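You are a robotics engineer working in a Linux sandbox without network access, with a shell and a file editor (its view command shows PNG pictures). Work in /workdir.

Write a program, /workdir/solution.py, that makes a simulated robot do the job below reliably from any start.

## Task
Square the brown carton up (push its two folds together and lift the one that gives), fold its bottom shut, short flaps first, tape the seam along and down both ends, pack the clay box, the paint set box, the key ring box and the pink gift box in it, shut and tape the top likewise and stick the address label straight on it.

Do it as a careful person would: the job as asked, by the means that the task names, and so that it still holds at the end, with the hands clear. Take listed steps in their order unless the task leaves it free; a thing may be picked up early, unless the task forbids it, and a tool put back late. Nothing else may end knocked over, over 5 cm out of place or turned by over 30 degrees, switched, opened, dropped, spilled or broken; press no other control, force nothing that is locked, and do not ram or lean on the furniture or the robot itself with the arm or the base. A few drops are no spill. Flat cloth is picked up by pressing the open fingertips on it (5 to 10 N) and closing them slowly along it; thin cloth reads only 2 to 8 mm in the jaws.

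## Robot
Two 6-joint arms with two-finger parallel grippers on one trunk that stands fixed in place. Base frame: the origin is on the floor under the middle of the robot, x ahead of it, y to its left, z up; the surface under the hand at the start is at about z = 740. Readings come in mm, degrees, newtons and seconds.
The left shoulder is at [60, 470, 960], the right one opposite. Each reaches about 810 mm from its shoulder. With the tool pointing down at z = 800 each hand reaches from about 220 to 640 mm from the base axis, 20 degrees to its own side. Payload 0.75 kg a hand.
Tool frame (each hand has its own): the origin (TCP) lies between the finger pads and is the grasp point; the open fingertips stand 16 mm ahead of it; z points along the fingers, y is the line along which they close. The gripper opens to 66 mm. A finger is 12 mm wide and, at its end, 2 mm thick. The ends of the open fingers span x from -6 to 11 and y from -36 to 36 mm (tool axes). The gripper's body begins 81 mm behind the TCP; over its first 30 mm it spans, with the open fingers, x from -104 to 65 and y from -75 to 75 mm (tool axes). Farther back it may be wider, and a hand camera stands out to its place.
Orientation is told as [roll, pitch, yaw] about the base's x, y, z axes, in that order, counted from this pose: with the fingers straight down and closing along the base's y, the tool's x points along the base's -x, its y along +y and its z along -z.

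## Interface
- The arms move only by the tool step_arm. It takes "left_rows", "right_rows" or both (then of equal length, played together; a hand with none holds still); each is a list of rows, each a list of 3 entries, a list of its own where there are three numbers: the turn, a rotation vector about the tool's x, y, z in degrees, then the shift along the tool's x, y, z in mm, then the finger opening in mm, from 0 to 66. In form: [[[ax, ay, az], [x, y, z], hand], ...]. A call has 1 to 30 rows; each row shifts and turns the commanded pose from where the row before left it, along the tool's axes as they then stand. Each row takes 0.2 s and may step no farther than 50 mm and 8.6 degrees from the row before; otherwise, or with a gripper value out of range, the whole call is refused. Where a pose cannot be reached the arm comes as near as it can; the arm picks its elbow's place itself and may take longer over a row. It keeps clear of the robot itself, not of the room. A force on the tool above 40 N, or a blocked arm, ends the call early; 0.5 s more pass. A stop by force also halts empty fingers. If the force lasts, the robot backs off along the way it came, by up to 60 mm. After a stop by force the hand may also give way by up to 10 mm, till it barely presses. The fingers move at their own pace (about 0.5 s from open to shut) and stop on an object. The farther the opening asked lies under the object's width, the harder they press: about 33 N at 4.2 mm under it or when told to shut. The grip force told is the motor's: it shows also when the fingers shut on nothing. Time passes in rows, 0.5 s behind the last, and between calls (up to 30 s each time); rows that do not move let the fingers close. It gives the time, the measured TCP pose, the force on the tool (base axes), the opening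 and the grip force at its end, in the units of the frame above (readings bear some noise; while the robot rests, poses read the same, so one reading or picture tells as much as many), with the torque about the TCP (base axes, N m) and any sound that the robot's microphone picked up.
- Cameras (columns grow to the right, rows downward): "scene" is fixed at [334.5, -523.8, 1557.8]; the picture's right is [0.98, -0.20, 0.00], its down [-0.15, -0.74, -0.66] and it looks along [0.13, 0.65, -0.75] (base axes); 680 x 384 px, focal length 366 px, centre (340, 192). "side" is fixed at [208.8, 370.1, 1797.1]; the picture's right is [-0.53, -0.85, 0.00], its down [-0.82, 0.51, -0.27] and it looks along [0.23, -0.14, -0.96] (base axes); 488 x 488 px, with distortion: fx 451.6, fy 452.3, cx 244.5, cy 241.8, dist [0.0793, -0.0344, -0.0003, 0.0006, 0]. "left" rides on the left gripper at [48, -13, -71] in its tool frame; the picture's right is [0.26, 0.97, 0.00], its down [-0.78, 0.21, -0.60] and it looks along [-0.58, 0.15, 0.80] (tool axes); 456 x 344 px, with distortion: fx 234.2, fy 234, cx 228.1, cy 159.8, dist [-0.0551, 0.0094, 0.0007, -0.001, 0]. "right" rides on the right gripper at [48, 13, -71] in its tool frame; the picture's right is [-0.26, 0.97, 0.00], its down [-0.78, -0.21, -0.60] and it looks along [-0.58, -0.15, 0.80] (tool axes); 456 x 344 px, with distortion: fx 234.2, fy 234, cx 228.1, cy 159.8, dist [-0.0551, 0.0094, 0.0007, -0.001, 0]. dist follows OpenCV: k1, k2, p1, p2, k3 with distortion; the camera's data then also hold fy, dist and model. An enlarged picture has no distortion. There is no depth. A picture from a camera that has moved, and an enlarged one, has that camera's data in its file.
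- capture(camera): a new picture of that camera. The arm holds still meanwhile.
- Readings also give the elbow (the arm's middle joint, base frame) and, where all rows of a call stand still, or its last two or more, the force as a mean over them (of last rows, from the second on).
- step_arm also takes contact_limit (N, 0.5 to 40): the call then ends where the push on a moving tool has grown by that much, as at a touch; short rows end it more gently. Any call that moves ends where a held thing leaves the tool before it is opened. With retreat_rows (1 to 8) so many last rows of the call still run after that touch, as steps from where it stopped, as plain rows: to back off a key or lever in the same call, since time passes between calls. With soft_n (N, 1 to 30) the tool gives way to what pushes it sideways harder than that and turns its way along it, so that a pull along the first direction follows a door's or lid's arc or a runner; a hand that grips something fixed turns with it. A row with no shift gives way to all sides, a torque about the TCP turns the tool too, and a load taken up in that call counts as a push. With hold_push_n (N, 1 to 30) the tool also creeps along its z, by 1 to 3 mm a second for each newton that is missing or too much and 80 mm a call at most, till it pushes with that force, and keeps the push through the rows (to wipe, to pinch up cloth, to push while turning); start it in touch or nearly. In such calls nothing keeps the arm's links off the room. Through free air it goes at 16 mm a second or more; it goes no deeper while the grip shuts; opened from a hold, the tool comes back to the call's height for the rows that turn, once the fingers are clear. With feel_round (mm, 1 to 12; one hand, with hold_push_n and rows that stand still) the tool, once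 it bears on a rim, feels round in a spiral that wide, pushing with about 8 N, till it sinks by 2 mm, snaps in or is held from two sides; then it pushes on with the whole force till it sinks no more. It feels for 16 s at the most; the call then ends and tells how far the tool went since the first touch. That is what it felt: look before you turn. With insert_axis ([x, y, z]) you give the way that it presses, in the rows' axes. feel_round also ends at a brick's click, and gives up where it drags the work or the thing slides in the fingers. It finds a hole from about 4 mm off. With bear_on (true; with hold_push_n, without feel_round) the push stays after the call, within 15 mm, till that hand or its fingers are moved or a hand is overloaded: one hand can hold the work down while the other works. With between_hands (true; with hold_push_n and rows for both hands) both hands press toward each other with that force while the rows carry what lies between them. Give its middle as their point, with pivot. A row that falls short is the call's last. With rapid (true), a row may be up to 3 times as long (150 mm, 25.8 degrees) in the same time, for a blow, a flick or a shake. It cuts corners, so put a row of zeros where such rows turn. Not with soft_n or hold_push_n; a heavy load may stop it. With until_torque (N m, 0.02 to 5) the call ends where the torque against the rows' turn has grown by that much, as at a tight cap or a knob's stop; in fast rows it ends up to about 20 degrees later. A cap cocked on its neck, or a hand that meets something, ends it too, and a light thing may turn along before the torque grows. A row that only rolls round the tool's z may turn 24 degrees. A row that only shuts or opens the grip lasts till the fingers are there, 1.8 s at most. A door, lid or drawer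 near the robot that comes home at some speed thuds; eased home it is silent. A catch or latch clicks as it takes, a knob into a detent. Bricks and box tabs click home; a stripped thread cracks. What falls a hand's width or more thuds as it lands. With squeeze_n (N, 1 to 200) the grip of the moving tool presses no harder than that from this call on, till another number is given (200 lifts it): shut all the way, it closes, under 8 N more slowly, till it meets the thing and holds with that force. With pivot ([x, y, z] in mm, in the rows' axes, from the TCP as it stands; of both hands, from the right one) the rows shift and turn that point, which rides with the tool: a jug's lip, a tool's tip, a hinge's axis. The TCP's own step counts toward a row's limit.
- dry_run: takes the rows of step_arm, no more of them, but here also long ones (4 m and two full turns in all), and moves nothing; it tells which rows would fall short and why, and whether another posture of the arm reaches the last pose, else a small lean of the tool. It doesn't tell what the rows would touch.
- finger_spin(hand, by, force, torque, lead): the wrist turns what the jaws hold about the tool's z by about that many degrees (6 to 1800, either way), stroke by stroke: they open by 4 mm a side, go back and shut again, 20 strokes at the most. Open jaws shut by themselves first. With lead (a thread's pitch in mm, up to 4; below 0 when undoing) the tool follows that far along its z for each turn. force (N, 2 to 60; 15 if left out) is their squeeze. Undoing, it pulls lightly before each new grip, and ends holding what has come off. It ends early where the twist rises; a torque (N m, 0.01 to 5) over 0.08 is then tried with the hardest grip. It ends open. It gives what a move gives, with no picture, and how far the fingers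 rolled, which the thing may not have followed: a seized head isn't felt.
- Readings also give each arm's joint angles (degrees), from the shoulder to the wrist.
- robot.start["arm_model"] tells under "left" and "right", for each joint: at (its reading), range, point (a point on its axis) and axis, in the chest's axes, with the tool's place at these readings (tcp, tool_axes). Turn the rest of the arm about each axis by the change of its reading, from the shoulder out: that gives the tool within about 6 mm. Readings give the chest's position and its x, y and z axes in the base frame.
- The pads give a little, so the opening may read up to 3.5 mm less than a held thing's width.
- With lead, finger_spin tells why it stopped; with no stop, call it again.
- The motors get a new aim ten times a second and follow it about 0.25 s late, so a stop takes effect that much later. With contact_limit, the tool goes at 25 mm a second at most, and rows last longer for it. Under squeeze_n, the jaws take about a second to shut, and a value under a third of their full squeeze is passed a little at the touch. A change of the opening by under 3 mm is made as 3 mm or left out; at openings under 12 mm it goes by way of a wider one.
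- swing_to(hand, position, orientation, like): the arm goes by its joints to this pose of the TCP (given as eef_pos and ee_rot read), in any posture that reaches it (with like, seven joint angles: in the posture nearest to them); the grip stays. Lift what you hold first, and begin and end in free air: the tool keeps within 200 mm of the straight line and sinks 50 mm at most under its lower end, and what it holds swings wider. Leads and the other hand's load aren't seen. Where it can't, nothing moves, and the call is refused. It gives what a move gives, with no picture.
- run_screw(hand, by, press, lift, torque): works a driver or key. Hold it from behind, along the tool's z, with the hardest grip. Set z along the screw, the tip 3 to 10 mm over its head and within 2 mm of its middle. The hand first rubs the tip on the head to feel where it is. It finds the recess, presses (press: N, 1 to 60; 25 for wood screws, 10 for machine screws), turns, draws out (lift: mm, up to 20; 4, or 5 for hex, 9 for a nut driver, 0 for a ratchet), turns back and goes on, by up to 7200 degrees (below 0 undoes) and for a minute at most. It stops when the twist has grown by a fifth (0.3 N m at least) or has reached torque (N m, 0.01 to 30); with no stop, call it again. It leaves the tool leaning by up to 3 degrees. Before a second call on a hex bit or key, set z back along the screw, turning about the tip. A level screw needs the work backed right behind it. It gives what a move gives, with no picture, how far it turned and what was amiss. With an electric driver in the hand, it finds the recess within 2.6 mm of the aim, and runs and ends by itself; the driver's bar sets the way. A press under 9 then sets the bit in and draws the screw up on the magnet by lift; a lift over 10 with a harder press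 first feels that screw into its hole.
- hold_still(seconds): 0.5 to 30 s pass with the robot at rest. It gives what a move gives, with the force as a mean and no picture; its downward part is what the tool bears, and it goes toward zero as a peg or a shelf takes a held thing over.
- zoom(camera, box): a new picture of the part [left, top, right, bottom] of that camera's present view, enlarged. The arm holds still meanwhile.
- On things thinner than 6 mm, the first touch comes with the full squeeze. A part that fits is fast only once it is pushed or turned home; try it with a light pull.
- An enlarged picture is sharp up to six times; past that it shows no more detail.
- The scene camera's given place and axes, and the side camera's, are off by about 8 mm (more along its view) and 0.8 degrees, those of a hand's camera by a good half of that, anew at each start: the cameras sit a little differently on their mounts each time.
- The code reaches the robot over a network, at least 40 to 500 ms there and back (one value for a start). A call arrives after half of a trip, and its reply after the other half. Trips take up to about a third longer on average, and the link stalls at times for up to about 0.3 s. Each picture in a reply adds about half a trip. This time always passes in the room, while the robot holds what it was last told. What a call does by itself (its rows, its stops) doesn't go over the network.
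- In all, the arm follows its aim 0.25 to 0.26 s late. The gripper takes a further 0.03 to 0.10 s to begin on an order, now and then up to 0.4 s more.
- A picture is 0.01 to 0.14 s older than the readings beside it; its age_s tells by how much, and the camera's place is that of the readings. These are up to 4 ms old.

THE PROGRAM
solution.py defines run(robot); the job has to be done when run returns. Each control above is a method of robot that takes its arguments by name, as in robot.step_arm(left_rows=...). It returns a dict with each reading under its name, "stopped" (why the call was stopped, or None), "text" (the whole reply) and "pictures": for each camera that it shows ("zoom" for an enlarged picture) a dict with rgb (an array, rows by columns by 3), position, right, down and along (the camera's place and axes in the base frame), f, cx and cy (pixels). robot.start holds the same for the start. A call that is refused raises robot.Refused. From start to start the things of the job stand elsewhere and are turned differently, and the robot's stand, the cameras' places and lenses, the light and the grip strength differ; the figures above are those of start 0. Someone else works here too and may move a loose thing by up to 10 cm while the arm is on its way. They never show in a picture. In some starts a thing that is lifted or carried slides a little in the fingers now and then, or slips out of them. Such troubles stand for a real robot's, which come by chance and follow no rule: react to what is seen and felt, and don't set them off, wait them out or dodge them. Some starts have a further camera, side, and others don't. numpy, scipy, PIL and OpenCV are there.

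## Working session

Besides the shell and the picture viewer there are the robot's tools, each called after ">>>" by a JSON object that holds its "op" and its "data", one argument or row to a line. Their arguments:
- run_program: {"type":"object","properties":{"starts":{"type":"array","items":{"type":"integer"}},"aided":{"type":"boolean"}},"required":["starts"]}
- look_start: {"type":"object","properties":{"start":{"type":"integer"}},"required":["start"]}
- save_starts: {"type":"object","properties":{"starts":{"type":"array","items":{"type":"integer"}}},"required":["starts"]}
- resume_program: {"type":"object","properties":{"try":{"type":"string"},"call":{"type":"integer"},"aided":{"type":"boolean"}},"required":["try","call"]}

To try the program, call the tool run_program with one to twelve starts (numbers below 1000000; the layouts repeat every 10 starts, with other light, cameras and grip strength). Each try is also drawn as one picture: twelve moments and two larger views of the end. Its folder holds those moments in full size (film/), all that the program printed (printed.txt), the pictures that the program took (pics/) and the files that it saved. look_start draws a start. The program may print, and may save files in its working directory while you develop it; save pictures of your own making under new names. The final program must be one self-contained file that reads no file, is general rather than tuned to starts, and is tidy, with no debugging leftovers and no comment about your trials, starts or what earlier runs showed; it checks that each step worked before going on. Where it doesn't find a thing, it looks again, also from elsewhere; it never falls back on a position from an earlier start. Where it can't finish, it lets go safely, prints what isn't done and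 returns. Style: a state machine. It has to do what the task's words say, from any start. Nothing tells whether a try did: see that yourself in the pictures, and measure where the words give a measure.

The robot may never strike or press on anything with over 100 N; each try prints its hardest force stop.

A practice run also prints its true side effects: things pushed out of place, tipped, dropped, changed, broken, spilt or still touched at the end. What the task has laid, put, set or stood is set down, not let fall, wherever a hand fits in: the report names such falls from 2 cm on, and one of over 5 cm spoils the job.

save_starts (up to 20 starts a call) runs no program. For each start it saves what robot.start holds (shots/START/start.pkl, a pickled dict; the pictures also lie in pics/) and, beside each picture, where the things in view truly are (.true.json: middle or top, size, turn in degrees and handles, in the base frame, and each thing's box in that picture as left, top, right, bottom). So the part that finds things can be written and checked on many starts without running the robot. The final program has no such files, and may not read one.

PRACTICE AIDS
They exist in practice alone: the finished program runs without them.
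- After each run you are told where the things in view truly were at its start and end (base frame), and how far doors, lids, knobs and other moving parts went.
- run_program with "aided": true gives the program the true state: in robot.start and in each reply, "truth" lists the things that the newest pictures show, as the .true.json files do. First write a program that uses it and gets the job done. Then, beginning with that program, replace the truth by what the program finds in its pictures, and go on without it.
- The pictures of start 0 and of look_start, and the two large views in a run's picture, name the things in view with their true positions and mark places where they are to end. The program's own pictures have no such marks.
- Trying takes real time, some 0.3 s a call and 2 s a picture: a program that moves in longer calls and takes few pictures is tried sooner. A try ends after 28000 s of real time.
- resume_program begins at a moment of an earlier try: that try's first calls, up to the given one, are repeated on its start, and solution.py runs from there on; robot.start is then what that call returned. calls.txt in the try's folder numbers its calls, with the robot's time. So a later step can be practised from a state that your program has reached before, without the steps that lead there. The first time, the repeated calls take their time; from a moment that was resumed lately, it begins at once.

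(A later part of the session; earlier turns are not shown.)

>>> {"op": "run_program", "data": {
  "starts": [130,131,132,133,134,135,136,137,138,139,148,141]
}}

```text
start 130: the program ran to its end; ended at 1082 s after 572 calls; force stops 0; side effects: none; picture: runs/125_start130/film.png
truly, at the start (base frame, mm): brown carton middle [430.0, 100.0, 742.0], turned -90.0 degrees; clay box middle [523.0, 544.0, 765.0], turned 8.0 degrees; brown carton inside top [385.0, 100.0, 818.0], turned -90.0 degrees; paint set box middle [530.0, 464.0, 763.0], turned 1.0 degrees; key ring box middle [538.0, 384.0, 761.0], turned 11.0 degrees; pink gift box middle [546.0, 305.0, 767.0], turned -2.0 degrees; address label middle [469.0, -250.0, 815.0], turned -90.0 degrees; red tape gun middle [454.0, -405.0, 769.0], turned 0.0 degrees; order ware board middle [529.0, 424.0, 744.0], turned 5.0 degrees; brown carton left bottom flap middle [345.0, 135.0, 748.0], turned to 0.0 degrees (shut 90.0, open 0.0); brown carton left wall middle [430.0, 135.0, 748.0], turned to 2.0 degrees (shut 90.0, open 0.0); orange t-shirt middle [694.0, -658.0, 772.0], its own corners (two of the hem, then the upper outer ends) [[689.0, -579.0, 741.0], [698.0, -651.0, 741.0], [596.0, -708.0, 741.0], [771.0, -604.0, 741.0]], the middle of its top edge [672.0, -742.0, 745.0], 21% lying open; brown carton front bottom flap middle [341.0, 100.0, 742.0], turned to 0.0 degrees (shut 90.0, open 0.0); brown carton left top flap middle [515.0, 135.0, 748.0], turned to 0.0 degrees (shut 90.0, open 0.0); brown carton front top flap middle [519.0, 100.0, 742.0], turned to 0.0 degrees (shut 90.0, open 0.0); label feeder middle [495.0, -250.0, 777.0], turned -90.0 degrees
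truly, at the end (base frame, mm): brown carton middle [369.0, -89.0, 792.0], turned 140.0 degrees; clay box middle [437.0, -3.0, 763.0], turned -40.0 degrees; brown carton inside top [419.0, -30.0, 748.0], turned 140.0 degrees; paint set box middle [396.0, -56.0, 761.0], turned -41.0 degrees; key ring box middle [399.0, -48.0, 787.0], turned -41.0 degrees; pink gift box middle [436.0, -8.0, 797.0], turned -40.0 degrees; address label middle [406.0, -45.0, 845.0], turned -131.0 degrees; brown carton front top flap middle [394.0, -59.0, 843.0], turned to 90.4 degrees (shut 90.0, open 0.0); brown carton back top flap middle [439.0, 3.0, 843.0], turned to 90.6 degrees (shut 90.0, open 0.0); brown carton left top flap middle [472.0, -77.0, 833.0], turned to 99.0 degrees (shut 90.0, open 0.0); brown carton right top flap middle [361.0, 21.0, 832.0], turned to 100.2 degrees (shut 90.0, open 0.0); brown carton left wall middle [502.0, -100.0, 792.0], turned to 87.5 degrees (shut 90.0, open 0.0); brown carton back wall middle [464.0, 32.0, 792.0], turned to 92.5 degrees (shut 90.0, open 0.0); brown carton front bottom flap middle [394.0, -59.0, 742.0], turned to 90.0 degrees (shut 90.0, open 0.0); brown carton right wall middle [332.0, 45.0, 792.0], turned to 87.5 degrees (shut 90.0, open 0.0); brown carton left bottom flap middle [472.0, -77.0, 745.0], turned to 89.7 degrees (shut 90.0, open 0.0)
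truly, parts that move: brown carton left bottom flap turns from 90 (shut) to 0 (open) degrees: 0 at the start, -0.4 to 172 on the way, 89.7 at the end; brown carton left wall turns from 90 (shut) to 0 (open) degrees: 2 at the start, 2 to 109.1 on the way, 87.5 at the end; brown carton front bottom flap turns from 90 (shut) to 0 (open) degrees: 0 at the start, 0 to 90.6 on the way, 90 at the end; brown carton left top flap turns from 90 (shut) to 0 (open) degrees: 0 at the start, 0 to 172 on the way, 99 at the end; brown carton front top flap turns from 90 (shut) to 0 (open) degrees: 0 at the start, -118.7 to 90.6 on the way, 90.4 at the end; door lever turns from 0 (shut) to 40 (open) degrees: -0 at the start, -0 to -0 on the way, -0 at the end; brown carton back bottom flap turns from 90 (shut) to 0 (open) degrees: 0 at the start, -5.1 to 90.7 on the way, 90 at the end; brown carton back wall turns from 90 (shut) to 0 (open) degrees: 178 at the start, 70.9 to 178 on the way, 92.5 at the end
All done.

start 131: the program ran to its end; ended at 1090 s after 569 calls; force stops 0; side effects: none; picture: runs/125_start131/film.png
truly, at the start (base frame, mm): brown carton middle [430.0, 100.0, 742.0], turned -90.0 degrees; clay box middle [464.0, 557.0, 765.0], turned -4.0 degrees; brown carton inside top [385.0, 100.0, 818.0], turned -90.0 degrees; paint set box middle [453.0, 478.0, 763.0], turned -11.0 degrees; key ring box middle [443.0, 399.0, 761.0], turned -1.0 degrees; pink gift box middle [433.0, 319.0, 767.0], turned -14.0 degrees; address label middle [469.0, -250.0, 815.0], turned -90.0 degrees; order ware board middle [443.0, 439.0, 744.0], turned -7.0 degrees; brown carton back bottom flap middle [341.0, -50.0, 751.0], turned to 0.0 degrees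 (shut 90.0, open 0.0); brown carton right bottom flap middle [345.0, -85.0, 744.0], turned to -0.0 degrees (shut 90.0, open 0.0); door lever middle [89.0, 671.0, 1021.0], turned to -0.0 degrees (shut 0.0, open 40.0); brown carton back wall middle [430.0, -50.0, 751.0], turned to 178.0 degrees (shut 90.0, open 0.0); brown carton front bottom flap middle [341.0, 100.0, 742.0], turned to 0.0 degrees (shut 90.0, open 0.0); brown carton left bottom flap middle [345.0, 135.0, 748.0], turned to 0.0 degrees (shut 90.0, open 0.0); brown carton right wall middle [430.0, -85.0, 744.0], turned to 2.0 degrees (shut 90.0, open 0.0); brown carton left wall middle [430.0, 135.0, 748.0], turned to 2.0 degrees (shut 90.0, open 0.0)
truly, at the end (base frame, mm): brown carton middle [372.0, -95.0, 792.0], turned 140.0 degrees; clay box middle [443.0, -13.0, 763.0], turned -40.0 degrees; brown carton inside top [422.0, -36.0, 748.0], turned 140.0 degrees; paint set box middle [403.0, -65.0, 761.0], turned -41.0 degrees; key ring box middle [404.0, -55.0, 787.0], turned -41.0 degrees; pink gift box middle [443.0, -16.0, 797.0], turned -41.0 degrees; address label middle [409.0, -50.0, 845.0], turned -130.0 degrees; brown carton front top flap middle [397.0, -65.0, 843.0], turned to 90.5 degrees (shut 90.0, open 0.0); brown carton back top flap middle [442.0, -2.0, 843.0], turned to 90.6 degrees (shut 90.0, open 0.0); brown carton left top flap middle [475.0, -83.0, 832.0], turned to 101.3 degrees (shut 90.0, open 0.0); brown carton right top flap middle [363.0, 15.0, 831.0], turned to 102.8 degrees (shut 90.0, open 0.0); brown carton left wall middle [505.0, -106.0, 792.0], turned to 87.5 degrees (shut 90.0, open 0.0); brown carton back wall middle [467.0, 27.0, 792.0], turned to 92.5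 degrees (shut 90.0, open 0.0); brown carton right wall middle [334.0, 38.0, 792.0], turned to 87.5 degrees (shut 90.0, open 0.0); brown carton front bottom flap middle [397.0, -65.0, 742.0], turned to 90.0 degrees (shut 90.0, open 0.0); brown carton left bottom flap middle [475.0, -83.0, 745.0], turned to 89.7 degrees (shut 90.0, open 0.0)
truly, parts that move: brown carton back bottom flap turns from 90 (shut) to 0 (open) degrees: 0 at the start, -1.5 to 90.7 on the way, 90 at the end; brown carton right bottom flap turns from 90 (shut) to 0 (open) degrees: -0 at the start, -0 to 172 on the way, 89.7 at the end; door lever turns from 0 (shut) to 40 (open) degrees: -0 at the start, -0 to -0 on the way, -0 at the end; brown carton back wall turns from 90 (shut) to 0 (open) degrees: 178 at the start, 70.3 to 178 on the way, 92.5 at the end; brown carton front bottom flap turns from 90 (shut) to 0 (open) degrees: 0 at the start, -2.8 to 90.8 on the way, 90 at the end; brown carton left bottom flap turns from 90 (shut) to 0 (open) degrees: 0 at the start, 0 to 172 on the way, 89.7 at the end; brown carton right wall turns from 90 (shut) to 0 (open) degrees: 2 at the start, 2 to 109.7 on the way, 87.5 at the end; brown carton left wall turns from 90 (shut) to 0 (open) degrees: 2 at the start, 2 to 109.7 on the way, 87.5 at the end
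All done.

start 132: the program ran to its end; ended at 1130 s after 558 calls; force stops 0; side effects: none; picture: runs/125_start132/film.png
truly, at the start (base frame, mm): brown carton middle [448.0, 87.0, 742.0], turned -97.0 degrees; clay box middle [449.0, 291.0, 765.0], turned 175.0 degrees; brown carton inside top [404.0, 92.0, 818.0], turned -97.0 degrees; paint set box middle [460.0, 370.0, 763.0], turned 168.0 degrees; key ring box middle [471.0, 449.0, 761.0], turned 178.0 degrees; pink gift box middle [482.0, 529.0, 767.0], turned 165.0 degrees; address label middle [481.0, -255.0, 815.0], turned -96.0 degrees; order ware board middle [470.0, 409.0, 744.0], turned 172.0 degrees; brown carton back bottom flap middle [342.0, -51.0, 751.0], turned to 0.0 degrees (shut 90.0, open 0.0); brown carton right bottom flap middle [341.0, -86.0, 744.0], turned to -0.0 degrees (shut 90.0, open 0.0); brown carton back wall middle [430.0, -62.0, 751.0], turned to 178.0 degrees (shut 90.0, open 0.0); brown carton front bottom flap middle [360.0, 98.0, 742.0], turned to 0.0 degrees (shut 90.0, open 0.0); brown carton left bottom flap middle [368.0, 132.0, 748.0], turned to 0.0 degrees (shut 90.0, open 0.0); brown carton left wall middle [452.0, 122.0, 748.0], turned to 2.0 degrees (shut 90.0, open 0.0); brown carton back top flap middle [518.0, -73.0, 751.0], turned to 0.0 degrees (shut 90.0, open 0.0); door lever middle [89.0, 671.0, 1021.0], turned to -0.0 degrees (shut 0.0, open 40.0)
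truly, at the end (base frame, mm): brown carton middle [371.0, -97.0, 792.0], turned 140.0 degrees; clay box middle [446.0, -13.0, 763.0], turned 138.0 degrees; brown carton inside top [421.0, -38.0, 748.0], turned 140.0 degrees; paint set box middle [403.0, -64.0, 761.0], turned 140.0 degrees; key ring box middle [401.0, -56.0, 787.0], turned 140.0 degrees; pink gift box middle [439.0, -16.0, 797.0], turned 140.0 degrees; address label middle [409.0, -52.0, 845.0], turned -128.0 degrees; brown carton front top flap middle [396.0, -68.0, 843.0], turned to 90.5 degrees (shut 90.0, open 0.0); brown carton back top flap middle [441.0, -5.0, 843.0], turned to 90.6 degrees (shut 90.0, open 0.0); brown carton left top flap middle [474.0, -85.0, 831.0], turned to 101.7 degrees (shut 90.0, open 0.0); brown carton right top flap middle [362.0, 13.0, 831.0], turned to 101.8 degrees (shut 90.0, open 0.0); brown carton left wall middle [504.0, -108.0, 792.0], turned to 87.5 degrees (shut 90.0, open 0.0); brown carton back wall middle [465.0, 24.0, 792.0], turned to 92.5 degrees (shut 90.0, open 0.0); brown carton front bottom flap middle [396.0, -68.0, 742.0], turned to 90.0 degrees (shut 90.0, open 0.0); brown carton right wall middle [333.0, 36.0, 792.0], turned to 87.5 degrees (shut 90.0, open 0.0); brown carton left bottom flap middle [474.0, -85.0, 745.0], turned to 89.7 degrees (shut 90.0, open 0.0)
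truly, parts that move: brown carton back bottom flap turns from 90 (shut) to 0 (open) degrees: 0 at the start, -3.6 to 90.7 on the way, 90 at the end; brown carton right bottom flap turns from 90 (shut) to 0 (open) degrees: -0 at the start, -0 to 172 on the way, 89.7 at the end; brown carton back wall turns from 90 (shut) to 0 (open) degrees: 178 at the start, 71.8 to 178 on the way, 92.5 at the end; brown carton front bottom flap turns from 90 (shut) to 0 (open) degrees: 0 at the start, 0 to 90.7 on the way, 90 at the end; brown carton left bottom flap turns from 90 (shut) to 0 (open) degrees: 0 at the start, -0.2 to 172 on the way, 89.7 at the end; brown carton left wall turns from 90 (shut) to 0 (open) degrees: 2 at the start, 2 to 108.2 on the way, 87.5 at the end; brown carton back top flap turns from 90 (shut) to 0 (open) degrees: 0 at the start, -114.3 to 90.7 on the way, 90.6 at the end; door lever turns from 0 (shut) to 40 (open) degrees: -0 at the start, -0 to -0 on the way, -0 at the end
All done.

start 133: the program ran to its end; ended at 1106 s after 568 calls; force stops 0; side effects: none; picture: runs/125_start133/film.png
truly, at the start (base frame, mm): brown carton middle [460.0, 105.0, 742.0], turned -106.0 degrees; clay box middle [467.0, 301.0, 765.0], turned -167.0 degrees; brown carton inside top [417.0, 117.0, 818.0], turned -106.0 degrees; paint set box middle [453.0, 380.0, 763.0], turned -174.0 degrees; key ring box middle [439.0, 458.0, 761.0], turned -164.0 degrees; pink gift box middle [425.0, 537.0, 767.0], turned -177.0 degrees; address label middle [423.0, -260.0, 815.0], turned -94.0 degrees; brown carton back bottom flap middle [334.0, -15.0, 751.0], turned to 0.0 degrees (shut 90.0, open 0.0); brown carton back wall middle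 [420.0, -39.0, 751.0], turned to 178.0 degrees (shut 90.0, open 0.0); brown carton front bottom flap middle [374.0, 129.0, 742.0], turned to 0.0 degrees (shut 90.0, open 0.0); brown carton left bottom flap middle [387.0, 162.0, 748.0], turned to 0.0 degrees (shut 90.0, open 0.0); brown carton back top flap middle [505.0, -63.0, 751.0], turned to 0.0 degrees (shut 90.0, open 0.0); brown carton left wall middle [469.0, 139.0, 748.0], turned to 2.0 degrees (shut 90.0, open 0.0); order ware board middle [451.0, 420.0, 744.0], turned -170.0 degrees; door lever middle [89.0, 671.0, 1021.0], turned to -0.0 degrees (shut 0.0, open 40.0); brown carton front top flap middle [545.0, 82.0, 742.0], turned to 0.0 degrees (shut 90.0, open 0.0)
truly, at the end (base frame, mm): brown carton middle [320.0, -11.0, 793.0], turned 135.0 degrees; clay box middle [405.0, 59.0, 762.0], turned 139.0 degrees; brown carton inside top [374.0, 44.0, 748.0], turned 135.0 degrees; paint set box middle [356.0, 17.0, 761.0], turned 135.0 degrees; key ring box middle [357.0, 21.0, 787.0], turned 134.0 degrees; pink gift box middle [398.0, 62.0, 796.0], turned 135.0 degrees; address label middle [423.0, -260.0, 815.0], turned -94.0 degrees; brown carton front top flap middle [297.0, -34.0, 863.0], turned to -59.7 degrees (shut 90.0, open 0.0); brown carton back top flap middle [446.0, 126.0, 865.0], turned to -55.7 degrees (shut 90.0, open 0.0); brown carton right top flap middle [320.0, 100.0, 829.0], turned to 105.2 degrees (shut 90.0, open 0.0); brown carton left top flap middle [424.0, -7.0, 842.0], turned to 85.7 degrees (shut 90.0, open 0.0); brown carton right wall middle [292.0, 125.0, 793.0], turned to 87.5 degrees (shut 90.0, open 0.0); brown carton back wall middle [424.0, 103.0, 792.0], turned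 to 92.5 degrees (shut 90.0, open 0.0); brown carton left wall middle [452.0, -32.0, 793.0], turned to 87.5 degrees (shut 90.0, open 0.0); brown carton right bottom flap middle [321.0, 99.0, 746.0], turned to 89.7 degrees (shut 90.0, open 0.0); brown carton front bottom flap middle [347.0, 16.0, 742.0], turned to 89.9 degrees (shut 90.0, open 0.0)
truly, parts that move: brown carton back bottom flap turns from 90 (shut) to 0 (open) degrees: 0 at the start, -1.3 to 91 on the way, 89.9 at the end; brown carton back wall turns from 90 (shut) to 0 (open) degrees: 178 at the start, 70.9 to 178 on the way, 92.5 at the end; brown carton front bottom flap turns from 90 (shut) to 0 (open) degrees: 0 at the start, -1.5 to 91 on the way, 89.9 at the end; brown carton left bottom flap turns from 90 (shut) to 0 (open) degrees: 0 at the start, -0.6 to 172 on the way, 89.7 at the end; brown carton back top flap turns from 90 (shut) to 0 (open) degrees: 0 at the start, -110.9 to 1.7 on the way, -55.7 at the end; brown carton left wall turns from 90 (shut) to 0 (open) degrees: 2 at the start, 2 to 109.1 on the way, 87.5 at the end; door lever turns from 0 (shut) to 40 (open) degrees: -0 at the start, -0 to -0 on the way, -0 at the end; brown carton front top flap turns from 90 (shut) to 0 (open) degrees: 0 at the start, -118.2 to 2.8 on the way, -59.7 at the end
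crease: a short flap is not folded against its wall
crease: a short flap is not folded against its wall
crease: a short flap is not folded against its wall
crease: a short flap is not folded against its wall
crease: a short flap is not folded against its wall
crease: a short flap is not folded against its wall
crease: a short flap is not folded against its wall
Not done: shut and tape its top; stick the label on

start 134: the program ran to its end; ended at 1084 s after 563 calls; force stops 0; side effects: none; picture: runs/125_start134/film.png
truly, at the start (base frame, mm): brown carton middle [430.0, 100.0, 742.0], turned -90.0 degrees; clay box middle [341.0, 411.0, 765.0], turned 112.0 degrees; brown carton inside top [385.0, 100.0, 818.0], turned -90.0 degrees; paint set box middle [416.0, 436.0, 763.0], turned 105.0 degrees; key ring box middle [492.0, 461.0, 761.0], turned 115.0 degrees; pink gift box middle [568.0, 487.0, 767.0], turned 102.0 degrees; address label middle [469.0, -250.0, 815.0], turned -90.0 degrees; brown carton back bottom flap middle [341.0, -50.0, 751.0], turned to 0.0 degrees (shut 90.0, open 0.0); brown carton front bottom flap middle [341.0, 100.0, 742.0], turned to 0.0 degrees (shut 90.0, open 0.0); brown carton left bottom flap middle [345.0, 135.0, 748.0], turned to 0.0 degrees (shut 90.0, open 0.0); brown carton back wall middle [430.0, -50.0, 751.0], turned to 178.0 degrees (shut 90.0, open 0.0); brown carton right wall middle [430.0, -85.0, 744.0], turned to 2.0 degrees (shut 90.0, open 0.0); brown carton left wall middle [430.0, 135.0, 748.0], turned to 2.0 degrees (shut 90.0, open 0.0); brown carton back top flap middle [519.0, -50.0, 751.0], turned to 0.0 degrees (shut 90.0, open 0.0); brown carton right top flap middle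 [515.0, -85.0, 744.0], turned to -0.0 degrees (shut 90.0, open 0.0); brown carton front top flap middle [519.0, 100.0, 742.0], turned to 0.0 degrees (shut 90.0, open 0.0)
truly, at the end (base frame, mm): brown carton middle [373.0, -94.0, 792.0], turned 140.0 degrees; clay box middle [450.0, -10.0, 763.0], turned 137.0 degrees; brown carton inside top [422.0, -35.0, 748.0], turned 140.0 degrees; paint set box middle [405.0, -60.0, 761.0], turned 139.0 degrees; key ring box middle [403.0, -61.0, 787.0], turned 141.0 degrees; pink gift box middle [440.0, -14.0, 797.0], turned 51.0 degrees; address label middle [412.0, -47.0, 845.0], turned -130.0 degrees; brown carton front top flap middle [397.0, -65.0, 843.0], turned to 90.5 degrees (shut 90.0, open 0.0); brown carton back top flap middle [442.0, -1.0, 843.0], turned to 90.6 degrees (shut 90.0, open 0.0); brown carton left top flap middle [476.0, -82.0, 831.0], turned to 102.0 degrees (shut 90.0, open 0.0); brown carton right top flap middle [364.0, 16.0, 831.0], turned to 102.6 degrees (shut 90.0, open 0.0); brown carton left wall middle [505.0, -105.0, 792.0], turned to 87.5 degrees (shut 90.0, open 0.0); brown carton back wall middle [467.0, 28.0, 792.0], turned to 92.5 degrees (shut 90.0, open 0.0); brown carton front bottom flap middle [397.0, -65.0, 742.0], turned to 90.0 degrees (shut 90.0, open 0.0); brown carton right wall middle [334.0, 39.0, 792.0], turned to 87.5 degrees (shut 90.0, open 0.0); brown carton left bottom flap middle [475.0, -82.0, 745.0], turned to 89.7 degrees (shut 90.0, open 0.0)
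truly, parts that move: brown carton back bottom flap turns from 90 (shut) to 0 (open) degrees: 0 at the start, -3.3 to 90.9 on the way, 90 at the end; brown carton front bottom flap turns from 90 (shut) to 0 (open) degrees: 0 at the start, -1.5 to 90.9 on the way, 90 at the end; brown carton left bottom flap turns from 90 (shut) to 0 (open) degrees: 0 at the start, -0.4 to 172 on the way, 89.7 at the end; brown carton back wall turns from 90 (shut) to 0 (open) degrees: 178 at the start, 71.6 to 178 on the way, 92.5 at the end; brown carton right wall turns from 90 (shut) to 0 (open) degrees: 2 at the start, 2 to 108.4 on the way, 87.5 at the end; brown carton left wall turns from 90 (shut) to 0 (open) degrees: 2 at the start, 2 to 108.4 on the way, 87.5 at the end; brown carton back top flap turns from 90 (shut) to 0 (open) degrees: 0 at the start, -113.1 to 90.7 on the way, 90.6 at the end; brown carton right top flap turns from 90 (shut) to 0 (open) degrees: -0 at the start, -0 to 172 on the way, 102.6 at the end
All done.

start 135: the program ran to its end; ended at 1085 s after 558 calls; force stops 0; side effects: none; picture: runs/125_start135/film.png
truly, at the start (base frame, mm): brown carton middle [480.0, 100.0, 742.0], turned -90.0 degrees; clay box middle [462.0, 573.0, 765.0], turned 0.0 degrees; brown carton inside top [435.0, 100.0, 818.0], turned -90.0 degrees; paint set box middle [458.0, 494.0, 763.0], turned -7.0 degrees; key ring box middle [454.0, 414.0, 761.0], turned 3.0 degrees; pink gift box middle [451.0, 334.0, 767.0], turned -10.0 degrees; address label middle [519.0, -250.0, 815.0], turned -90.0 degrees; red tape gun middle [504.0, -405.0, 769.0], turned 0.0 degrees; order ware board middle [451.0, 454.0, 744.0], turned -3.0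 degrees; brown carton left bottom flap middle [395.0, 135.0, 748.0], turned to 0.0 degrees (shut 90.0, open 0.0); orange t-shirt middle [744.0, -658.0, 772.0], its own corners (two of the hem, then the upper outer ends) [[739.0, -579.0, 741.0], [748.0, -651.0, 741.0], [646.0, -708.0, 741.0], [821.0, -604.0, 741.0]], the middle of its top edge [722.0, -742.0, 745.0], 21% lying open; door lever middle [139.0, 671.0, 1021.0], turned to -0.0 degrees (shut 0.0, open 40.0); brown carton left wall middle [480.0, 135.0, 748.0], turned to 2.0 degrees (shut 90.0, open 0.0); label feeder middle [545.0, -250.0, 777.0], turned -90.0 degrees; brown carton front bottom flap middle [391.0, 100.0, 742.0], turned to 0.0 degrees (shut 90.0, open 0.0); brown carton left top flap middle [565.0, 135.0, 748.0], turned to 0.0 degrees (shut 90.0, open 0.0)
truly, at the end (base frame, mm): brown carton middle [365.0, -62.0, 792.0], turned 142.0 degrees; clay box middle [432.0, 23.0, 763.0], turned -39.0 degrees; brown carton inside top [413.0, -2.0, 748.0], turned 142.0 degrees; paint set box middle [394.0, -30.0, 761.0], turned -39.0 degrees; key ring box middle [396.0, -21.0, 787.0], turned -39.0 degrees; pink gift box middle [432.0, 21.0, 797.0], turned -35.0 degrees; address label middle [402.0, -16.0, 845.0], turned -128.0 degrees; brown carton front top flap middle [389.0, -32.0, 843.0], turned to 90.4 degrees (shut 90.0, open 0.0); brown carton back top flap middle [432.0, 32.0, 843.0], turned to 90.6 degrees (shut 90.0, open 0.0); brown carton left top flap middle [468.0, -47.0, 833.0], turned to 98.8 degrees (shut 90.0, open 0.0); brown carton right top flap middle [353.0, 47.0, 833.0], turned to 99.0 degrees (shut 90.0, open 0.0); brown carton left wall middle [498.0, -70.0, 792.0],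 turned to 87.9 degrees (shut 90.0, open 0.0); brown carton back wall middle [456.0, 62.0, 792.0], turned to 92.1 degrees (shut 90.0, open 0.0); brown carton right wall middle [323.0, 69.0, 792.0], turned to 87.9 degrees (shut 90.0, open 0.0); brown carton front bottom flap middle [389.0, -32.0, 742.0], turned to 90.0 degrees (shut 90.0, open 0.0); brown carton left bottom flap middle [468.0, -47.0, 745.0], turned to 89.7 degrees (shut 90.0, open 0.0)
truly, parts that move: brown carton left bottom flap turns from 90 (shut) to 0 (open) degrees: 0 at the start, -1.3 to 172 on the way, 89.7 at the end; door lever turns from 0 (shut) to 40 (open) degrees: -0 at the start, -0 to -0 on the way, -0 at the end; brown carton left wall turns from 90 (shut) to 0 (open) degrees: 2 at the start, 2 to 109.7 on the way, 87.9 at the end; brown carton front bottom flap turns from 90 (shut) to 0 (open) degrees: 0 at the start, -3.4 to 90.9 on the way, 90 at the end; brown carton left top flap turns from 90 (shut) to 0 (open) degrees: 0 at the start, 0 to 172 on the way, 98.8 at the end; brown carton front top flap turns from 90 (shut) to 0 (open) degrees: 0 at the start, -118.1 to 90.6 on the way, 90.4 at the end; brown carton back bottom flap turns from 90 (shut) to 0 (open) degrees: 0 at the start, -1.5 to 90.7 on the way, 90 at the end; brown carton back wall turns from 90 (shut) to 0 (open) degrees: 178 at the start, 70.3 to 178 on the way, 92.1 at the end
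All done.

start 136: the program ran to its end; ended at 1111 s after 556 calls; force stops 0; side effects: none; picture: runs/125_start136/film.png
truly, at the start (base frame, mm): brown carton middle [430.0, 100.0, 742.0], turned -90.0 degrees; clay box middle [433.0, 285.0, 765.0], turned 179.0 degrees; brown carton inside top [385.0, 100.0, 818.0], turned -90.0 degrees; paint set box middle [439.0, 364.0, 763.0], turned 172.0 degrees; key ring box middle [445.0, 444.0, 761.0], turned -178.0 degrees; pink gift box middle [451.0, 524.0, 767.0], turned 169.0 degrees; address label middle [469.0, -250.0, 815.0], turned -90.0 degrees; brown carton back bottom flap middle [341.0, -50.0, 751.0], turned to 0.0 degrees (shut 90.0, open 0.0); brown carton front bottom flap middle [341.0, 100.0, 742.0], turned to 0.0 degrees (shut 90.0, open 0.0); brown carton right bottom flap middle [345.0, -85.0, 744.0], turned to -0.0 degrees (shut 90.0, open 0.0); brown carton left bottom flap middle [345.0, 135.0, 748.0], turned to 0.0 degrees (shut 90.0, open 0.0); brown carton back wall middle [430.0, -50.0, 751.0], turned to 178.0 degrees (shut 90.0, open 0.0); order ware board middle [447.0, 404.0, 744.0], turned 176.0 degrees; brown carton left wall middle [430.0, 135.0, 748.0], turned to 2.0 degrees (shut 90.0, open 0.0); brown carton back top flap middle [519.0, -50.0, 751.0], turned to 0.0 degrees (shut 90.0, open 0.0); brown carton front top flap middle [519.0, 100.0, 742.0], turned to 0.0 degrees (shut 90.0, open 0.0)
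truly, at the end (base frame, mm): brown carton middle [372.0, -93.0, 792.0], turned 140.0 degrees; clay box middle [444.0, -7.0, 763.0], turned 140.0 degrees; brown carton inside top [422.0, -35.0, 748.0], turned 140.0 degrees; paint set box middle [401.0, -59.0, 761.0], turned 141.0 degrees; pink gift box middle [438.0, -11.0, 797.0], turned 141.0 degrees; address label middle [411.0, -48.0, 845.0], turned -130.0 degrees; brown carton front top flap middle [397.0, -64.0, 843.0], turned to 90.5 degrees (shut 90.0, open 0.0); brown carton back top flap middle [442.0, -1.0, 843.0], turned to 90.6 degrees (shut 90.0, open 0.0); brown carton left top flap middle [475.0, -82.0, 831.0], turned to 101.7 degrees (shut 90.0, open 0.0); brown carton right top flap middle [363.0, 17.0, 831.0], turned to 102.9 degrees (shut 90.0, open 0.0); brown carton left wall middle [505.0, -105.0, 792.0], turned to 87.5 degrees (shut 90.0, open 0.0); brown carton back wall middle [467.0, 28.0, 792.0], turned to 92.5 degrees (shut 90.0, open 0.0); brown carton right wall middle [334.0, 40.0, 792.0], turned to 87.5 degrees (shut 90.0, open 0.0); brown carton front bottom flap middle [397.0, -64.0, 742.0], turned to 90.0 degrees (shut 90.0, open 0.0); brown carton left bottom flap middle [475.0, -81.0, 745.0], turned to 89.7 degrees (shut 90.0, open 0.0); brown carton back bottom flap middle [442.0, -1.0, 742.0], turned to 90.0 degrees (shut 90.0, open 0.0)
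truly, parts that move: brown carton back bottom flap turns from 90 (shut) to 0 (open) degrees: 0 at the start, -4 to 90.7 on the way, 90 at the end; brown carton front bottom flap turns from 90 (shut) to 0 (open) degrees: 0 at the start, 0 to 90.7 on the way, 90 at the end; brown carton right bottom flap turns from 90 (shut) to 0 (open) degrees: -0 at the start, -0.1 to 172 on the way, 89.7 at the end; brown carton left bottom flap turns from 90 (shut) to 0 (open) degrees: 0 at the start, -0.4 to 172 on the way, 89.7 at the end; brown carton back wall turns from 90 (shut) to 0 (open) degrees: 178 at the start, 71.3 to 178 on the way, 92.5 at the end; brown carton left wall turns from 90 (shut) to 0 (open) degrees: 2 at the start, 2 to 108.7 on the way, 87.5 at the end; brown carton back top flap turns from 90 (shut) to 0 (open) degrees: 0 at the start, -114.4 to 90.7 on the way, 90.6 at the end; brown carton front top flap turns from 90 (shut) to 0 (open) degrees: 0 at the start, -119.7 to 90.7 on the way, 90.5 at the end
All done.

start 137: the program ran to its end; ended at 1167 s after 564 calls; force stops 0; side effects: none; picture: runs/125_start137/film.png
truly, at the start (base frame, mm): brown carton middle [449.0, 87.0, 742.0], turned -80.0 degrees; clay box middle [425.0, 521.0, 765.0], turned 31.0 degrees; brown carton inside top [405.0, 80.0, 818.0], turned -80.0 degrees; paint set box middle [463.0, 450.0, 763.0], turned 24.0 degrees; key ring box middle [502.0, 380.0, 761.0], turned 34.0 degrees; pink gift box middle [540.0, 310.0, 767.0], turned 21.0 degrees; address label middle [440.0, -253.0, 815.0], turned -91.0 degrees; brown carton back bottom flap middle [388.0, -76.0, 751.0], turned to 0.0 degrees (shut 90.0, open 0.0); order ware board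 middle [478.0, 413.0, 744.0], turned 28.0 degrees; brown carton front bottom flap middle [362.0, 72.0, 742.0], turned to 0.0 degrees (shut 90.0, open 0.0); brown carton back wall middle [475.0, -60.0, 751.0], turned to 178.0 degrees (shut 90.0, open 0.0); brown carton left bottom flap middle [359.0, 107.0, 748.0], turned to 0.0 degrees (shut 90.0, open 0.0); brown carton left wall middle [443.0, 122.0, 748.0], turned to 2.0 degrees (shut 90.0, open 0.0); brown carton back top flap middle [563.0, -45.0, 751.0], turned to 0.0 degrees (shut 90.0, open 0.0); brown carton right top flap middle [565.0, -80.0, 744.0], turned to -0.0 degrees (shut 90.0, open 0.0); label feeder middle [466.0, -253.0, 777.0], turned -91.0 degrees
truly, at the end (base frame, mm): brown carton middle [371.0, -96.0, 792.0], turned 139.0 degrees; clay box middle [444.0, -12.0, 763.0], turned -41.0 degrees; brown carton inside top [421.0, -38.0, 748.0], turned 139.0 degrees; paint set box middle [403.0, -61.0, 761.0], turned -41.0 degrees; key ring box middle [405.0, -57.0, 787.0], turned -42.0 degrees; pink gift box middle [439.0, -17.0, 797.0], turned 49.0 degrees; address label middle [409.0, -53.0, 845.0], turned -131.0 degrees; brown carton front top flap middle [396.0, -67.0, 843.0], turned to 90.4 degrees (shut 90.0, open 0.0); brown carton back top flap middle [442.0, -5.0, 843.0], turned to 90.6 degrees (shut 90.0, open 0.0); brown carton left top flap middle [474.0, -86.0, 832.0], turned to 100.6 degrees (shut 90.0, open 0.0); brown carton right top flap middle [364.0, 14.0, 832.0], turned to 100.8 degrees (shut 90.0, open 0.0); brown carton left wall middle [504.0, -109.0, 792.0], turned to 87.6 degrees (shut 90.0, open 0.0); brown carton back wall middle [467.0, 24.0, 792.0], turned to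 92.4 degrees (shut 90.0, open 0.0); brown carton front bottom flap middle [396.0, -67.0, 742.0], turned to 90.0 degrees (shut 90.0, open 0.0); brown carton right wall middle [335.0, 38.0, 792.0], turned to 87.6 degrees (shut 90.0, open 0.0); brown carton left bottom flap middle [474.0, -85.0, 745.0], turned to 89.7 degrees (shut 90.0, open 0.0)
truly, parts that move: brown carton back bottom flap turns from 90 (shut) to 0 (open) degrees: 0 at the start, -2.3 to 90.7 on the way, 90 at the end; brown carton front bottom flap turns from 90 (shut) to 0 (open) degrees: 0 at the start, -3.8 to 90.7 on the way, 90 at the end; brown carton back wall turns from 90 (shut) to 0 (open) degrees: 178 at the start, 72.7 to 178 on the way, 92.4 at the end; brown carton left bottom flap turns from 90 (shut) to 0 (open) degrees: 0 at the start, -0.2 to 172 on the way, 89.7 at the end; brown carton left wall turns from 90 (shut) to 0 (open) degrees: 2 at the start, 2 to 107.3 on the way, 87.6 at the end; brown carton back top flap turns from 90 (shut) to 0 (open) degrees: 0 at the start, -113.6 to 90.7 on the way, 90.6 at the end; brown carton right top flap turns from 90 (shut) to 0 (open) degrees: -0 at the start, -0 to 172 on the way, 100.8 at the end; brown carton front top flap turns from 90 (shut) to 0 (open) degrees: 0 at the start, -119.8 to 90.6 on the way, 90.4 at the end
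All done.

start 138: the program ran to its end; ended at 1481 s after 711 calls; force stops 0; side effects: none; picture: runs/125_start138/film.png
truly, at the start (base frame, mm): brown carton middle [380.0, 100.0, 742.0], turned -90.0 degrees; clay box middle [383.0, 292.0, 765.0], turned 176.0 degrees; brown carton inside top [335.0, 100.0, 818.0], turned -90.0 degrees; paint set box middle [392.0, 372.0, 763.0], turned 169.0 degrees; key ring box middle [402.0, 451.0, 761.0], turned 179.0 degrees; pink gift box middle [412.0, 531.0, 767.0], turned 166.0 degrees; address label middle [419.0, -250.0, 815.0], turned -90.0 degrees; brown carton back wall middle [380.0, -50.0, 751.0], turned to 178.0 degrees (shut 90.0, open 0.0); brown carton back bottom flap middle [291.0, -50.0, 751.0], turned to 0.0 degrees (shut 90.0, open 0.0); brown carton right bottom flap middle [295.0, -85.0, 744.0], turned to -0.0 degrees (shut 90.0, open 0.0); brown carton back top flap middle [469.0, -50.0, 751.0], turned to 0.0 degrees (shut 90.0, open 0.0); brown carton front bottom flap middle [291.0, 100.0, 742.0], turned to 0.0 degrees (shut 90.0, open 0.0); brown carton left wall middle [380.0, 135.0, 748.0], turned to 2.0 degrees (shut 90.0, open 0.0); brown carton left bottom flap middle [295.0, 135.0, 748.0], turned to 0.0 degrees (shut 90.0, open 0.0); order ware board middle [402.0, 411.0, 744.0], turned 173.0 degrees; brown carton front top flap middle [469.0, 100.0, 742.0], turned to 0.0 degrees (shut 90.0, open 0.0)
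truly, at the end (base frame, mm): brown carton middle [367.0, -91.0, 792.0], turned 140.0 degrees; clay box middle [440.0, -8.0, 763.0], turned 138.0 degrees; brown carton inside top [417.0, -33.0, 748.0], turned 140.0 degrees; paint set box middle [394.0, -54.0, 761.0], turned 140.0 degrees; key ring box middle [397.0, -50.0, 787.0], turned 139.0 degrees; pink gift box middle [436.0, -10.0, 797.0], turned 140.0 degrees; address label middle [403.0, -46.0, 845.0], turned -130.0 degrees; brown carton front top flap middle [392.0, -62.0, 843.0], turned to 90.4 degrees (shut 90.0, open 0.0); brown carton back top flap middle [437.0, 1.0, 843.0], turned to 90.6 degrees (shut 90.0, open 0.0); brown carton left top flap middle [470.0, -80.0, 833.0], turned to 99.6 degrees (shut 90.0, open 0.0); brown carton right top flap middle [359.0, 19.0, 832.0], turned to 100.7 degrees (shut 90.0, open 0.0); brown carton left wall middle [500.0, -103.0, 792.0], turned to 87.5 degrees (shut 90.0, open 0.0); brown carton back wall middle [462.0, 30.0, 792.0], turned to 92.5 degrees (shut 90.0, open 0.0); brown carton right wall middle [329.0, 42.0, 792.0], turned to 87.5 degrees (shut 90.0, open 0.0); brown carton front bottom flap middle [392.0, -62.0, 742.0], turned to 90.0 degrees (shut 90.0, open 0.0); brown carton left bottom flap middle [470.0, -80.0, 745.0], turned to 89.7 degrees (shut 90.0, open 0.0)
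truly, parts that move: brown carton back wall turns from 90 (shut) to 0 (open) degrees: 178 at the start, 72.3 to 178 on the way, 92.5 at the end; brown carton back bottom flap turns from 90 (shut) to 0 (open) degrees: 0 at the start, -2.3 to 90.7 on the way, 90 at the end; brown carton right bottom flap turns from 90 (shut) to 0 (open) degrees: -0 at the start, -0.7 to 172 on the way, 89.7 at the end; brown carton back top flap turns from 90 (shut) to 0 (open) degrees: 0 at the start, -111.6 to 90.6 on the way, 90.6 at the end; brown carton front bottom flap turns from 90 (shut) to 0 (open) degrees: 0 at the start, -2.5 to 90.8 on the way, 90 at the end; brown carton left wall turns from 90 (shut) to 0 (open) degrees: 2 at the start, 2 to 107.7 on the way, 87.5 at the end; brown carton left bottom flap turns from 90 (shut) to 0 (open) degrees: 0 at the start, -0.4 to 172 on the way, 89.7 at the end; brown carton front top flap turns from 90 (shut) to 0 (open) degrees: 0 at the start, -118.2 to 90.6 on the way, 90.4 at the end
return_gun: out of reach
inspect_tape: the tape has gaps
All done.

start 139: the program ran to its end; ended at 1086 s after 570 calls; force stops 0; side effects: none; picture: runs/125_start139/film.png
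truly, at the start (base frame, mm): brown carton middle [430.0, 100.0, 742.0], turned -90.0 degrees; clay box middle [344.0, 476.0, 765.0], turned 67.0 degrees; brown carton inside top [385.0, 100.0, 818.0], turned -90.0 degrees; paint set box middle [415.0, 441.0, 763.0], turned 60.0 degrees; key ring box middle [487.0, 406.0, 761.0], turned 70.0 degrees; pink gift box middle [559.0, 370.0, 767.0], turned 57.0 degrees; address label middle [469.0, -250.0, 815.0], turned -90.0 degrees; brown carton back bottom flap middle [341.0, -50.0, 751.0], turned to 0.0 degrees (shut 90.0, open 0.0); brown carton front bottom flap middle [341.0, 100.0, 742.0], turned to 0.0 degrees (shut 90.0, open 0.0); brown carton back wall middle [430.0, -50.0, 751.0], turned to 178.0 degrees (shut 90.0, open 0.0); brown carton left bottom flap middle [345.0, 135.0, 748.0], turned to 0.0 degrees (shut 90.0, open 0.0); brown carton left wall middle [430.0, 135.0, 748.0], turned to 2.0 degrees (shut 90.0, open 0.0); order ware board middle [449.0, 419.0, 744.0], turned 64.0 degrees; brown carton back top flap middle [519.0, -50.0, 751.0], turned to 0.0 degrees (shut 90.0, open 0.0); brown carton front top flap middle [519.0, 100.0, 742.0], turned to 0.0 degrees (shut 90.0, open 0.0); brown carton left top flap middle [515.0, 135.0, 748.0], turned to 0.0 degrees (shut 90.0, open 0.0)
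truly, at the end (base frame, mm): brown carton middle [372.0, -95.0, 792.0], turned 140.0 degrees; clay box middle [441.0, -10.0, 763.0], turned -39.0 degrees; brown carton inside top [422.0, -36.0, 748.0], turned 140.0 degrees; paint set box middle [398.0, -60.0, 761.0], turned -39.0 degrees; key ring box middle [400.0, -53.0, 787.0], turned 140.0 degrees; pink gift box middle [435.0, -13.0, 797.0], turned 51.0 degrees; address label middle [412.0, -51.0, 845.0], turned -130.0 degrees; brown carton front top flap middle [397.0, -66.0, 843.0], turned to 90.5 degrees (shut 90.0, open 0.0); brown carton back top flap middle [442.0, -2.0, 843.0], turned to 90.6 degrees (shut 90.0, open 0.0); brown carton left top flap middle [475.0, -83.0, 832.0], turned to 101.4 degrees (shut 90.0, open 0.0); brown carton right top flap middle [363.0, 15.0, 831.0], turned to 102.9 degrees (shut 90.0, open 0.0); brown carton left wall middle [505.0, -106.0, 792.0], turned to 87.5 degrees (shut 90.0, open 0.0); brown carton back wall middle [466.0, 27.0, 792.0], turned to 92.5 degrees (shut 90.0, open 0.0); brown carton front bottom flap middle [397.0, -66.0, 742.0], turned to 90.0 degrees (shut 90.0, open 0.0); brown carton right wall middle [334.0, 38.0, 792.0], turned to 87.6 degrees (shut 90.0, open 0.0); brown carton left bottom flap middle [475.0, -82.0, 745.0], turned to 89.7 degrees (shut 90.0, open 0.0)
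truly, parts that move: brown carton back bottom flap turns from 90 (shut) to 0 (open) degrees: 0 at the start, -3.1 to 90.8 on the way, 90 at the end; brown carton front bottom flap turns from 90 (shut) to 0 (open) degrees: 0 at the start, -1.2 to 90.7 on the way, 90 at the end; brown carton back wall turns from 90 (shut) to 0 (open) degrees: 178 at the start, 70.6 to 178 on the way, 92.5 at the end; brown carton left bottom flap turns from 90 (shut) to 0 (open) degrees: 0 at the start, -0.7 to 172 on the way, 89.7 at the end; brown carton left wall turns from 90 (shut) to 0 (open) degrees: 2 at the start, 2 to 109.4 on the way, 87.5 at the end; brown carton back top flap turns from 90 (shut) to 0 (open) degrees: 0 at the start, -112.6 to 90.8 on the way, 90.6 at the end; brown carton front top flap turns from 90 (shut) to 0 (open) degrees: 0 at the start, -120.7 to 90.7 on the way, 90.5 at the end; brown carton left top flap turns from 90 (shut) to 0 (open) degrees: 0 at the start, 0 to 172 on the way, 101.4 at the end
All done.

start 148: the program ran to its end; ended at 1171 s after 578 calls; force stops 0; side effects: none; picture: runs/125_start148/film.png
truly, at the start (base frame, mm): brown carton middle [380.0, 100.0, 742.0], turned -90.0 degrees; clay box middle [383.0, 292.0, 765.0], turned 176.0 degrees; brown carton inside top [335.0, 100.0, 818.0], turned -90.0 degrees; paint set box middle [392.0, 372.0, 763.0], turned 169.0 degrees; key ring box middle [402.0, 451.0, 761.0], turned 179.0 degrees; pink gift box middle [412.0, 531.0, 767.0], turned 166.0 degrees; address label middle [419.0, -250.0, 815.0], turned -90.0 degrees; brown carton back bottom flap middle [291.0, -50.0, 751.0], turned to 0.0 degrees (shut 90.0, open 0.0); brown carton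 front bottom flap middle [291.0, 100.0, 742.0], turned to 0.0 degrees (shut 90.0, open 0.0); brown carton left bottom flap middle [295.0, 135.0, 748.0], turned to 0.0 degrees (shut 90.0, open 0.0); brown carton back wall middle [380.0, -50.0, 751.0], turned to 178.0 degrees (shut 90.0, open 0.0); brown carton left wall middle [380.0, 135.0, 748.0], turned to 2.0 degrees (shut 90.0, open 0.0); order ware board middle [402.0, 411.0, 744.0], turned 173.0 degrees; brown carton back top flap middle [469.0, -50.0, 751.0], turned to 0.0 degrees (shut 90.0, open 0.0); brown carton front top flap middle [469.0, 100.0, 742.0], turned to 0.0 degrees (shut 90.0, open 0.0); brown carton left top flap middle [465.0, 135.0, 748.0], turned to 0.0 degrees (shut 90.0, open 0.0)
truly, at the end (base frame, mm): brown carton middle [369.0, -93.0, 792.0], turned 140.0 degrees; clay box middle [441.0, -12.0, 763.0], turned 139.0 degrees; brown carton inside top [418.0, -34.0, 748.0], turned 140.0 degrees; paint set box middle [399.0, -59.0, 761.0], turned 140.0 degrees; key ring box middle [401.0, -49.0, 787.0], turned 141.0 degrees; address label middle [407.0, -48.0, 845.0], turned -130.0 degrees; brown carton front top flap middle [393.0, -63.0, 843.0], turned to 90.5 degrees (shut 90.0, open 0.0); brown carton back top flap middle [438.0, 0.0, 843.0], turned to 90.6 degrees (shut 90.0, open 0.0); brown carton left top flap middle [472.0, -80.0, 831.0], turned to 101.9 degrees (shut 90.0, open 0.0); brown carton right top flap middle [359.0, 17.0, 831.0], turned to 101.8 degrees (shut 90.0, open 0.0); brown carton left wall middle [502.0, -103.0, 792.0], turned to 87.4 degrees (shut 90.0, open 0.0); brown carton back wall middle [462.0, 29.0, 792.0], turned to 92.6 degrees (shut 90.0,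 open 0.0); brown carton right wall middle [330.0, 40.0, 792.0], turned to 87.4 degrees (shut 90.0, open 0.0); brown carton front bottom flap middle [393.0, -63.0, 742.0], turned to 90.0 degrees (shut 90.0, open 0.0); brown carton left bottom flap middle [471.0, -80.0, 745.0], turned to 89.7 degrees (shut 90.0, open 0.0); brown carton back bottom flap middle [438.0, 0.0, 742.0], turned to 90.0 degrees (shut 90.0, open 0.0)
truly, parts that move: brown carton back bottom flap turns from 90 (shut) to 0 (open) degrees: 0 at the start, -2.3 to 90.7 on the way, 90 at the end; brown carton front bottom flap turns from 90 (shut) to 0 (open) degrees: 0 at the start, -3.7 to 90.6 on the way, 90 at the end; brown carton left bottom flap turns from 90 (shut) to 0 (open) degrees: 0 at the start, -0.6 to 172 on the way, 89.7 at the end; brown carton back wall turns from 90 (shut) to 0 (open) degrees: 178 at the start, 72.5 to 178 on the way, 92.6 at the end; brown carton left wall turns from 90 (shut) to 0 (open) degrees: 2 at the start, 2 to 107.5 on the way, 87.4 at the end; brown carton back top flap turns from 90 (shut) to 0 (open) degrees: 0 at the start, -112.9 to 90.7 on the way, 90.6 at the end; brown carton front top flap turns from 90 (shut) to 0 (open) degrees: 0 at the start, -117 to 90.7 on the way, 90.5 at the end; brown carton left top flap turns from 90 (shut) to 0 (open) degrees: 0 at the start, 0 to 172 on the way, 101.9 at the end
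All done.

start 141: the program ran to its end; ended at 1324 s after 577 calls; force stops 0; side effects: none; picture: runs/125_start141/film.png
truly, at the start (base frame, mm): brown carton middle [430.0, 100.0, 742.0], turned -90.0 degrees; clay box middle [464.0, 557.0, 765.0], turned -4.0 degrees; brown carton inside top [385.0, 100.0, 818.0], turned -90.0 degrees; paint set box middle [453.0, 478.0, 763.0], turned -11.0 degrees; key ring box middle [443.0, 399.0, 761.0], turned -1.0 degrees; pink gift box middle [433.0, 319.0, 767.0], turned -14.0 degrees; address label middle [469.0, -250.0, 815.0], turned -90.0 degrees; brown carton back bottom flap middle [341.0, -50.0, 751.0], turned to 0.0 degrees (shut 90.0, open 0.0); brown carton right bottom flap middle [345.0, -85.0, 744.0], turned to -0.0 degrees (shut 90.0, open 0.0); brown carton front bottom flap middle [341.0, 100.0, 742.0], turned to 0.0 degrees (shut 90.0, open 0.0); brown carton left bottom flap middle [345.0, 135.0, 748.0], turned to 0.0 degrees (shut 90.0, open 0.0); brown carton back wall middle [430.0, -50.0, 751.0], turned to 178.0 degrees (shut 90.0, open 0.0); brown carton right wall middle [430.0, -85.0, 744.0], turned to 2.0 degrees (shut 90.0, open 0.0); brown carton left wall middle [430.0, 135.0, 748.0], turned to 2.0 degrees (shut 90.0, open 0.0); brown carton back top flap middle [519.0, -50.0, 751.0], turned to 0.0 degrees (shut 90.0, open 0.0); order ware board middle [443.0, 439.0, 744.0], turned -7.0 degrees
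truly, at the end (base frame, mm): brown carton middle [373.0, -95.0, 792.0], turned 139.0 degrees; clay box middle [446.0, -14.0, 763.0], turned -41.0 degrees; brown carton inside top [423.0, -37.0, 748.0], turned 139.0 degrees; paint set box middle [405.0, -64.0, 761.0], turned -41.0 degrees; key ring box middle [407.0, -55.0, 787.0], turned -40.0 degrees; pink gift box middle [441.0, -15.0, 797.0], turned -40.0 degrees; address label middle [412.0, -52.0, 845.0], turned -130.0 degrees; brown carton front top flap middle [398.0, -66.0, 843.0], turned to 90.4 degrees (shut 90.0, open 0.0); brown carton back top flap middle [443.0, -4.0, 843.0], turned to 90.6 degrees (shut 90.0, open 0.0); brown carton left top flap middle [476.0, -85.0, 831.0], turned to 102.2 degrees (shut 90.0, open 0.0); brown carton right top flap middle [365.0, 15.0, 831.0], turned to 102.4 degrees (shut 90.0, open 0.0); brown carton left wall middle [505.0, -108.0, 792.0], turned to 87.5 degrees (shut 90.0, open 0.0); brown carton back wall middle [468.0, 25.0, 792.0], turned to 92.5 degrees (shut 90.0, open 0.0); brown carton right wall middle [336.0, 38.0, 792.0], turned to 87.5 degrees (shut 90.0, open 0.0); brown carton front bottom flap middle [398.0, -66.0, 742.0], turned to 90.0 degrees (shut 90.0, open 0.0); brown carton left bottom flap middle [475.0, -84.0, 745.0], turned to 89.7 degrees (shut 90.0, open 0.0)
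truly, parts that move: brown carton back bottom flap turns from 90 (shut) to 0 (open) degrees: 0 at the start, -2.8 to 90.7 on the way, 90 at the end; brown carton right bottom flap turns from 90 (shut) to 0 (open) degrees: -0 at the start, -0 to 172 on the way, 89.8 at the end; brown carton front bottom flap turns from 90 (shut) to 0 (open) degrees: 0 at the start, -0.3 to 90.8 on the way, 90 at the end; brown carton left bottom flap turns from 90 (shut) to 0 (open) degrees: 0 at the start, -0.8 to 172 on the way, 89.7 at the end; brown carton back wall turns from 90 (shut) to 0 (open) degrees: 178 at the start, 70.8 to 178 on the way, 92.5 at the end; brown carton right wall turns from 90 (shut) to 0 (open) degrees: 2 at the start, 2 to 109.2 on the way, 87.5 at the end; brown carton left wall turns from 90 (shut) to 0 (open) degrees: 2 at the start, 2 to 109.2 on the way, 87.5 at the end; brown carton back top flap turns from 90 (shut) to 0 (open) degrees: 0 at the start, -111 to 90.7 on the way, 90.6 at the end
All done.
```

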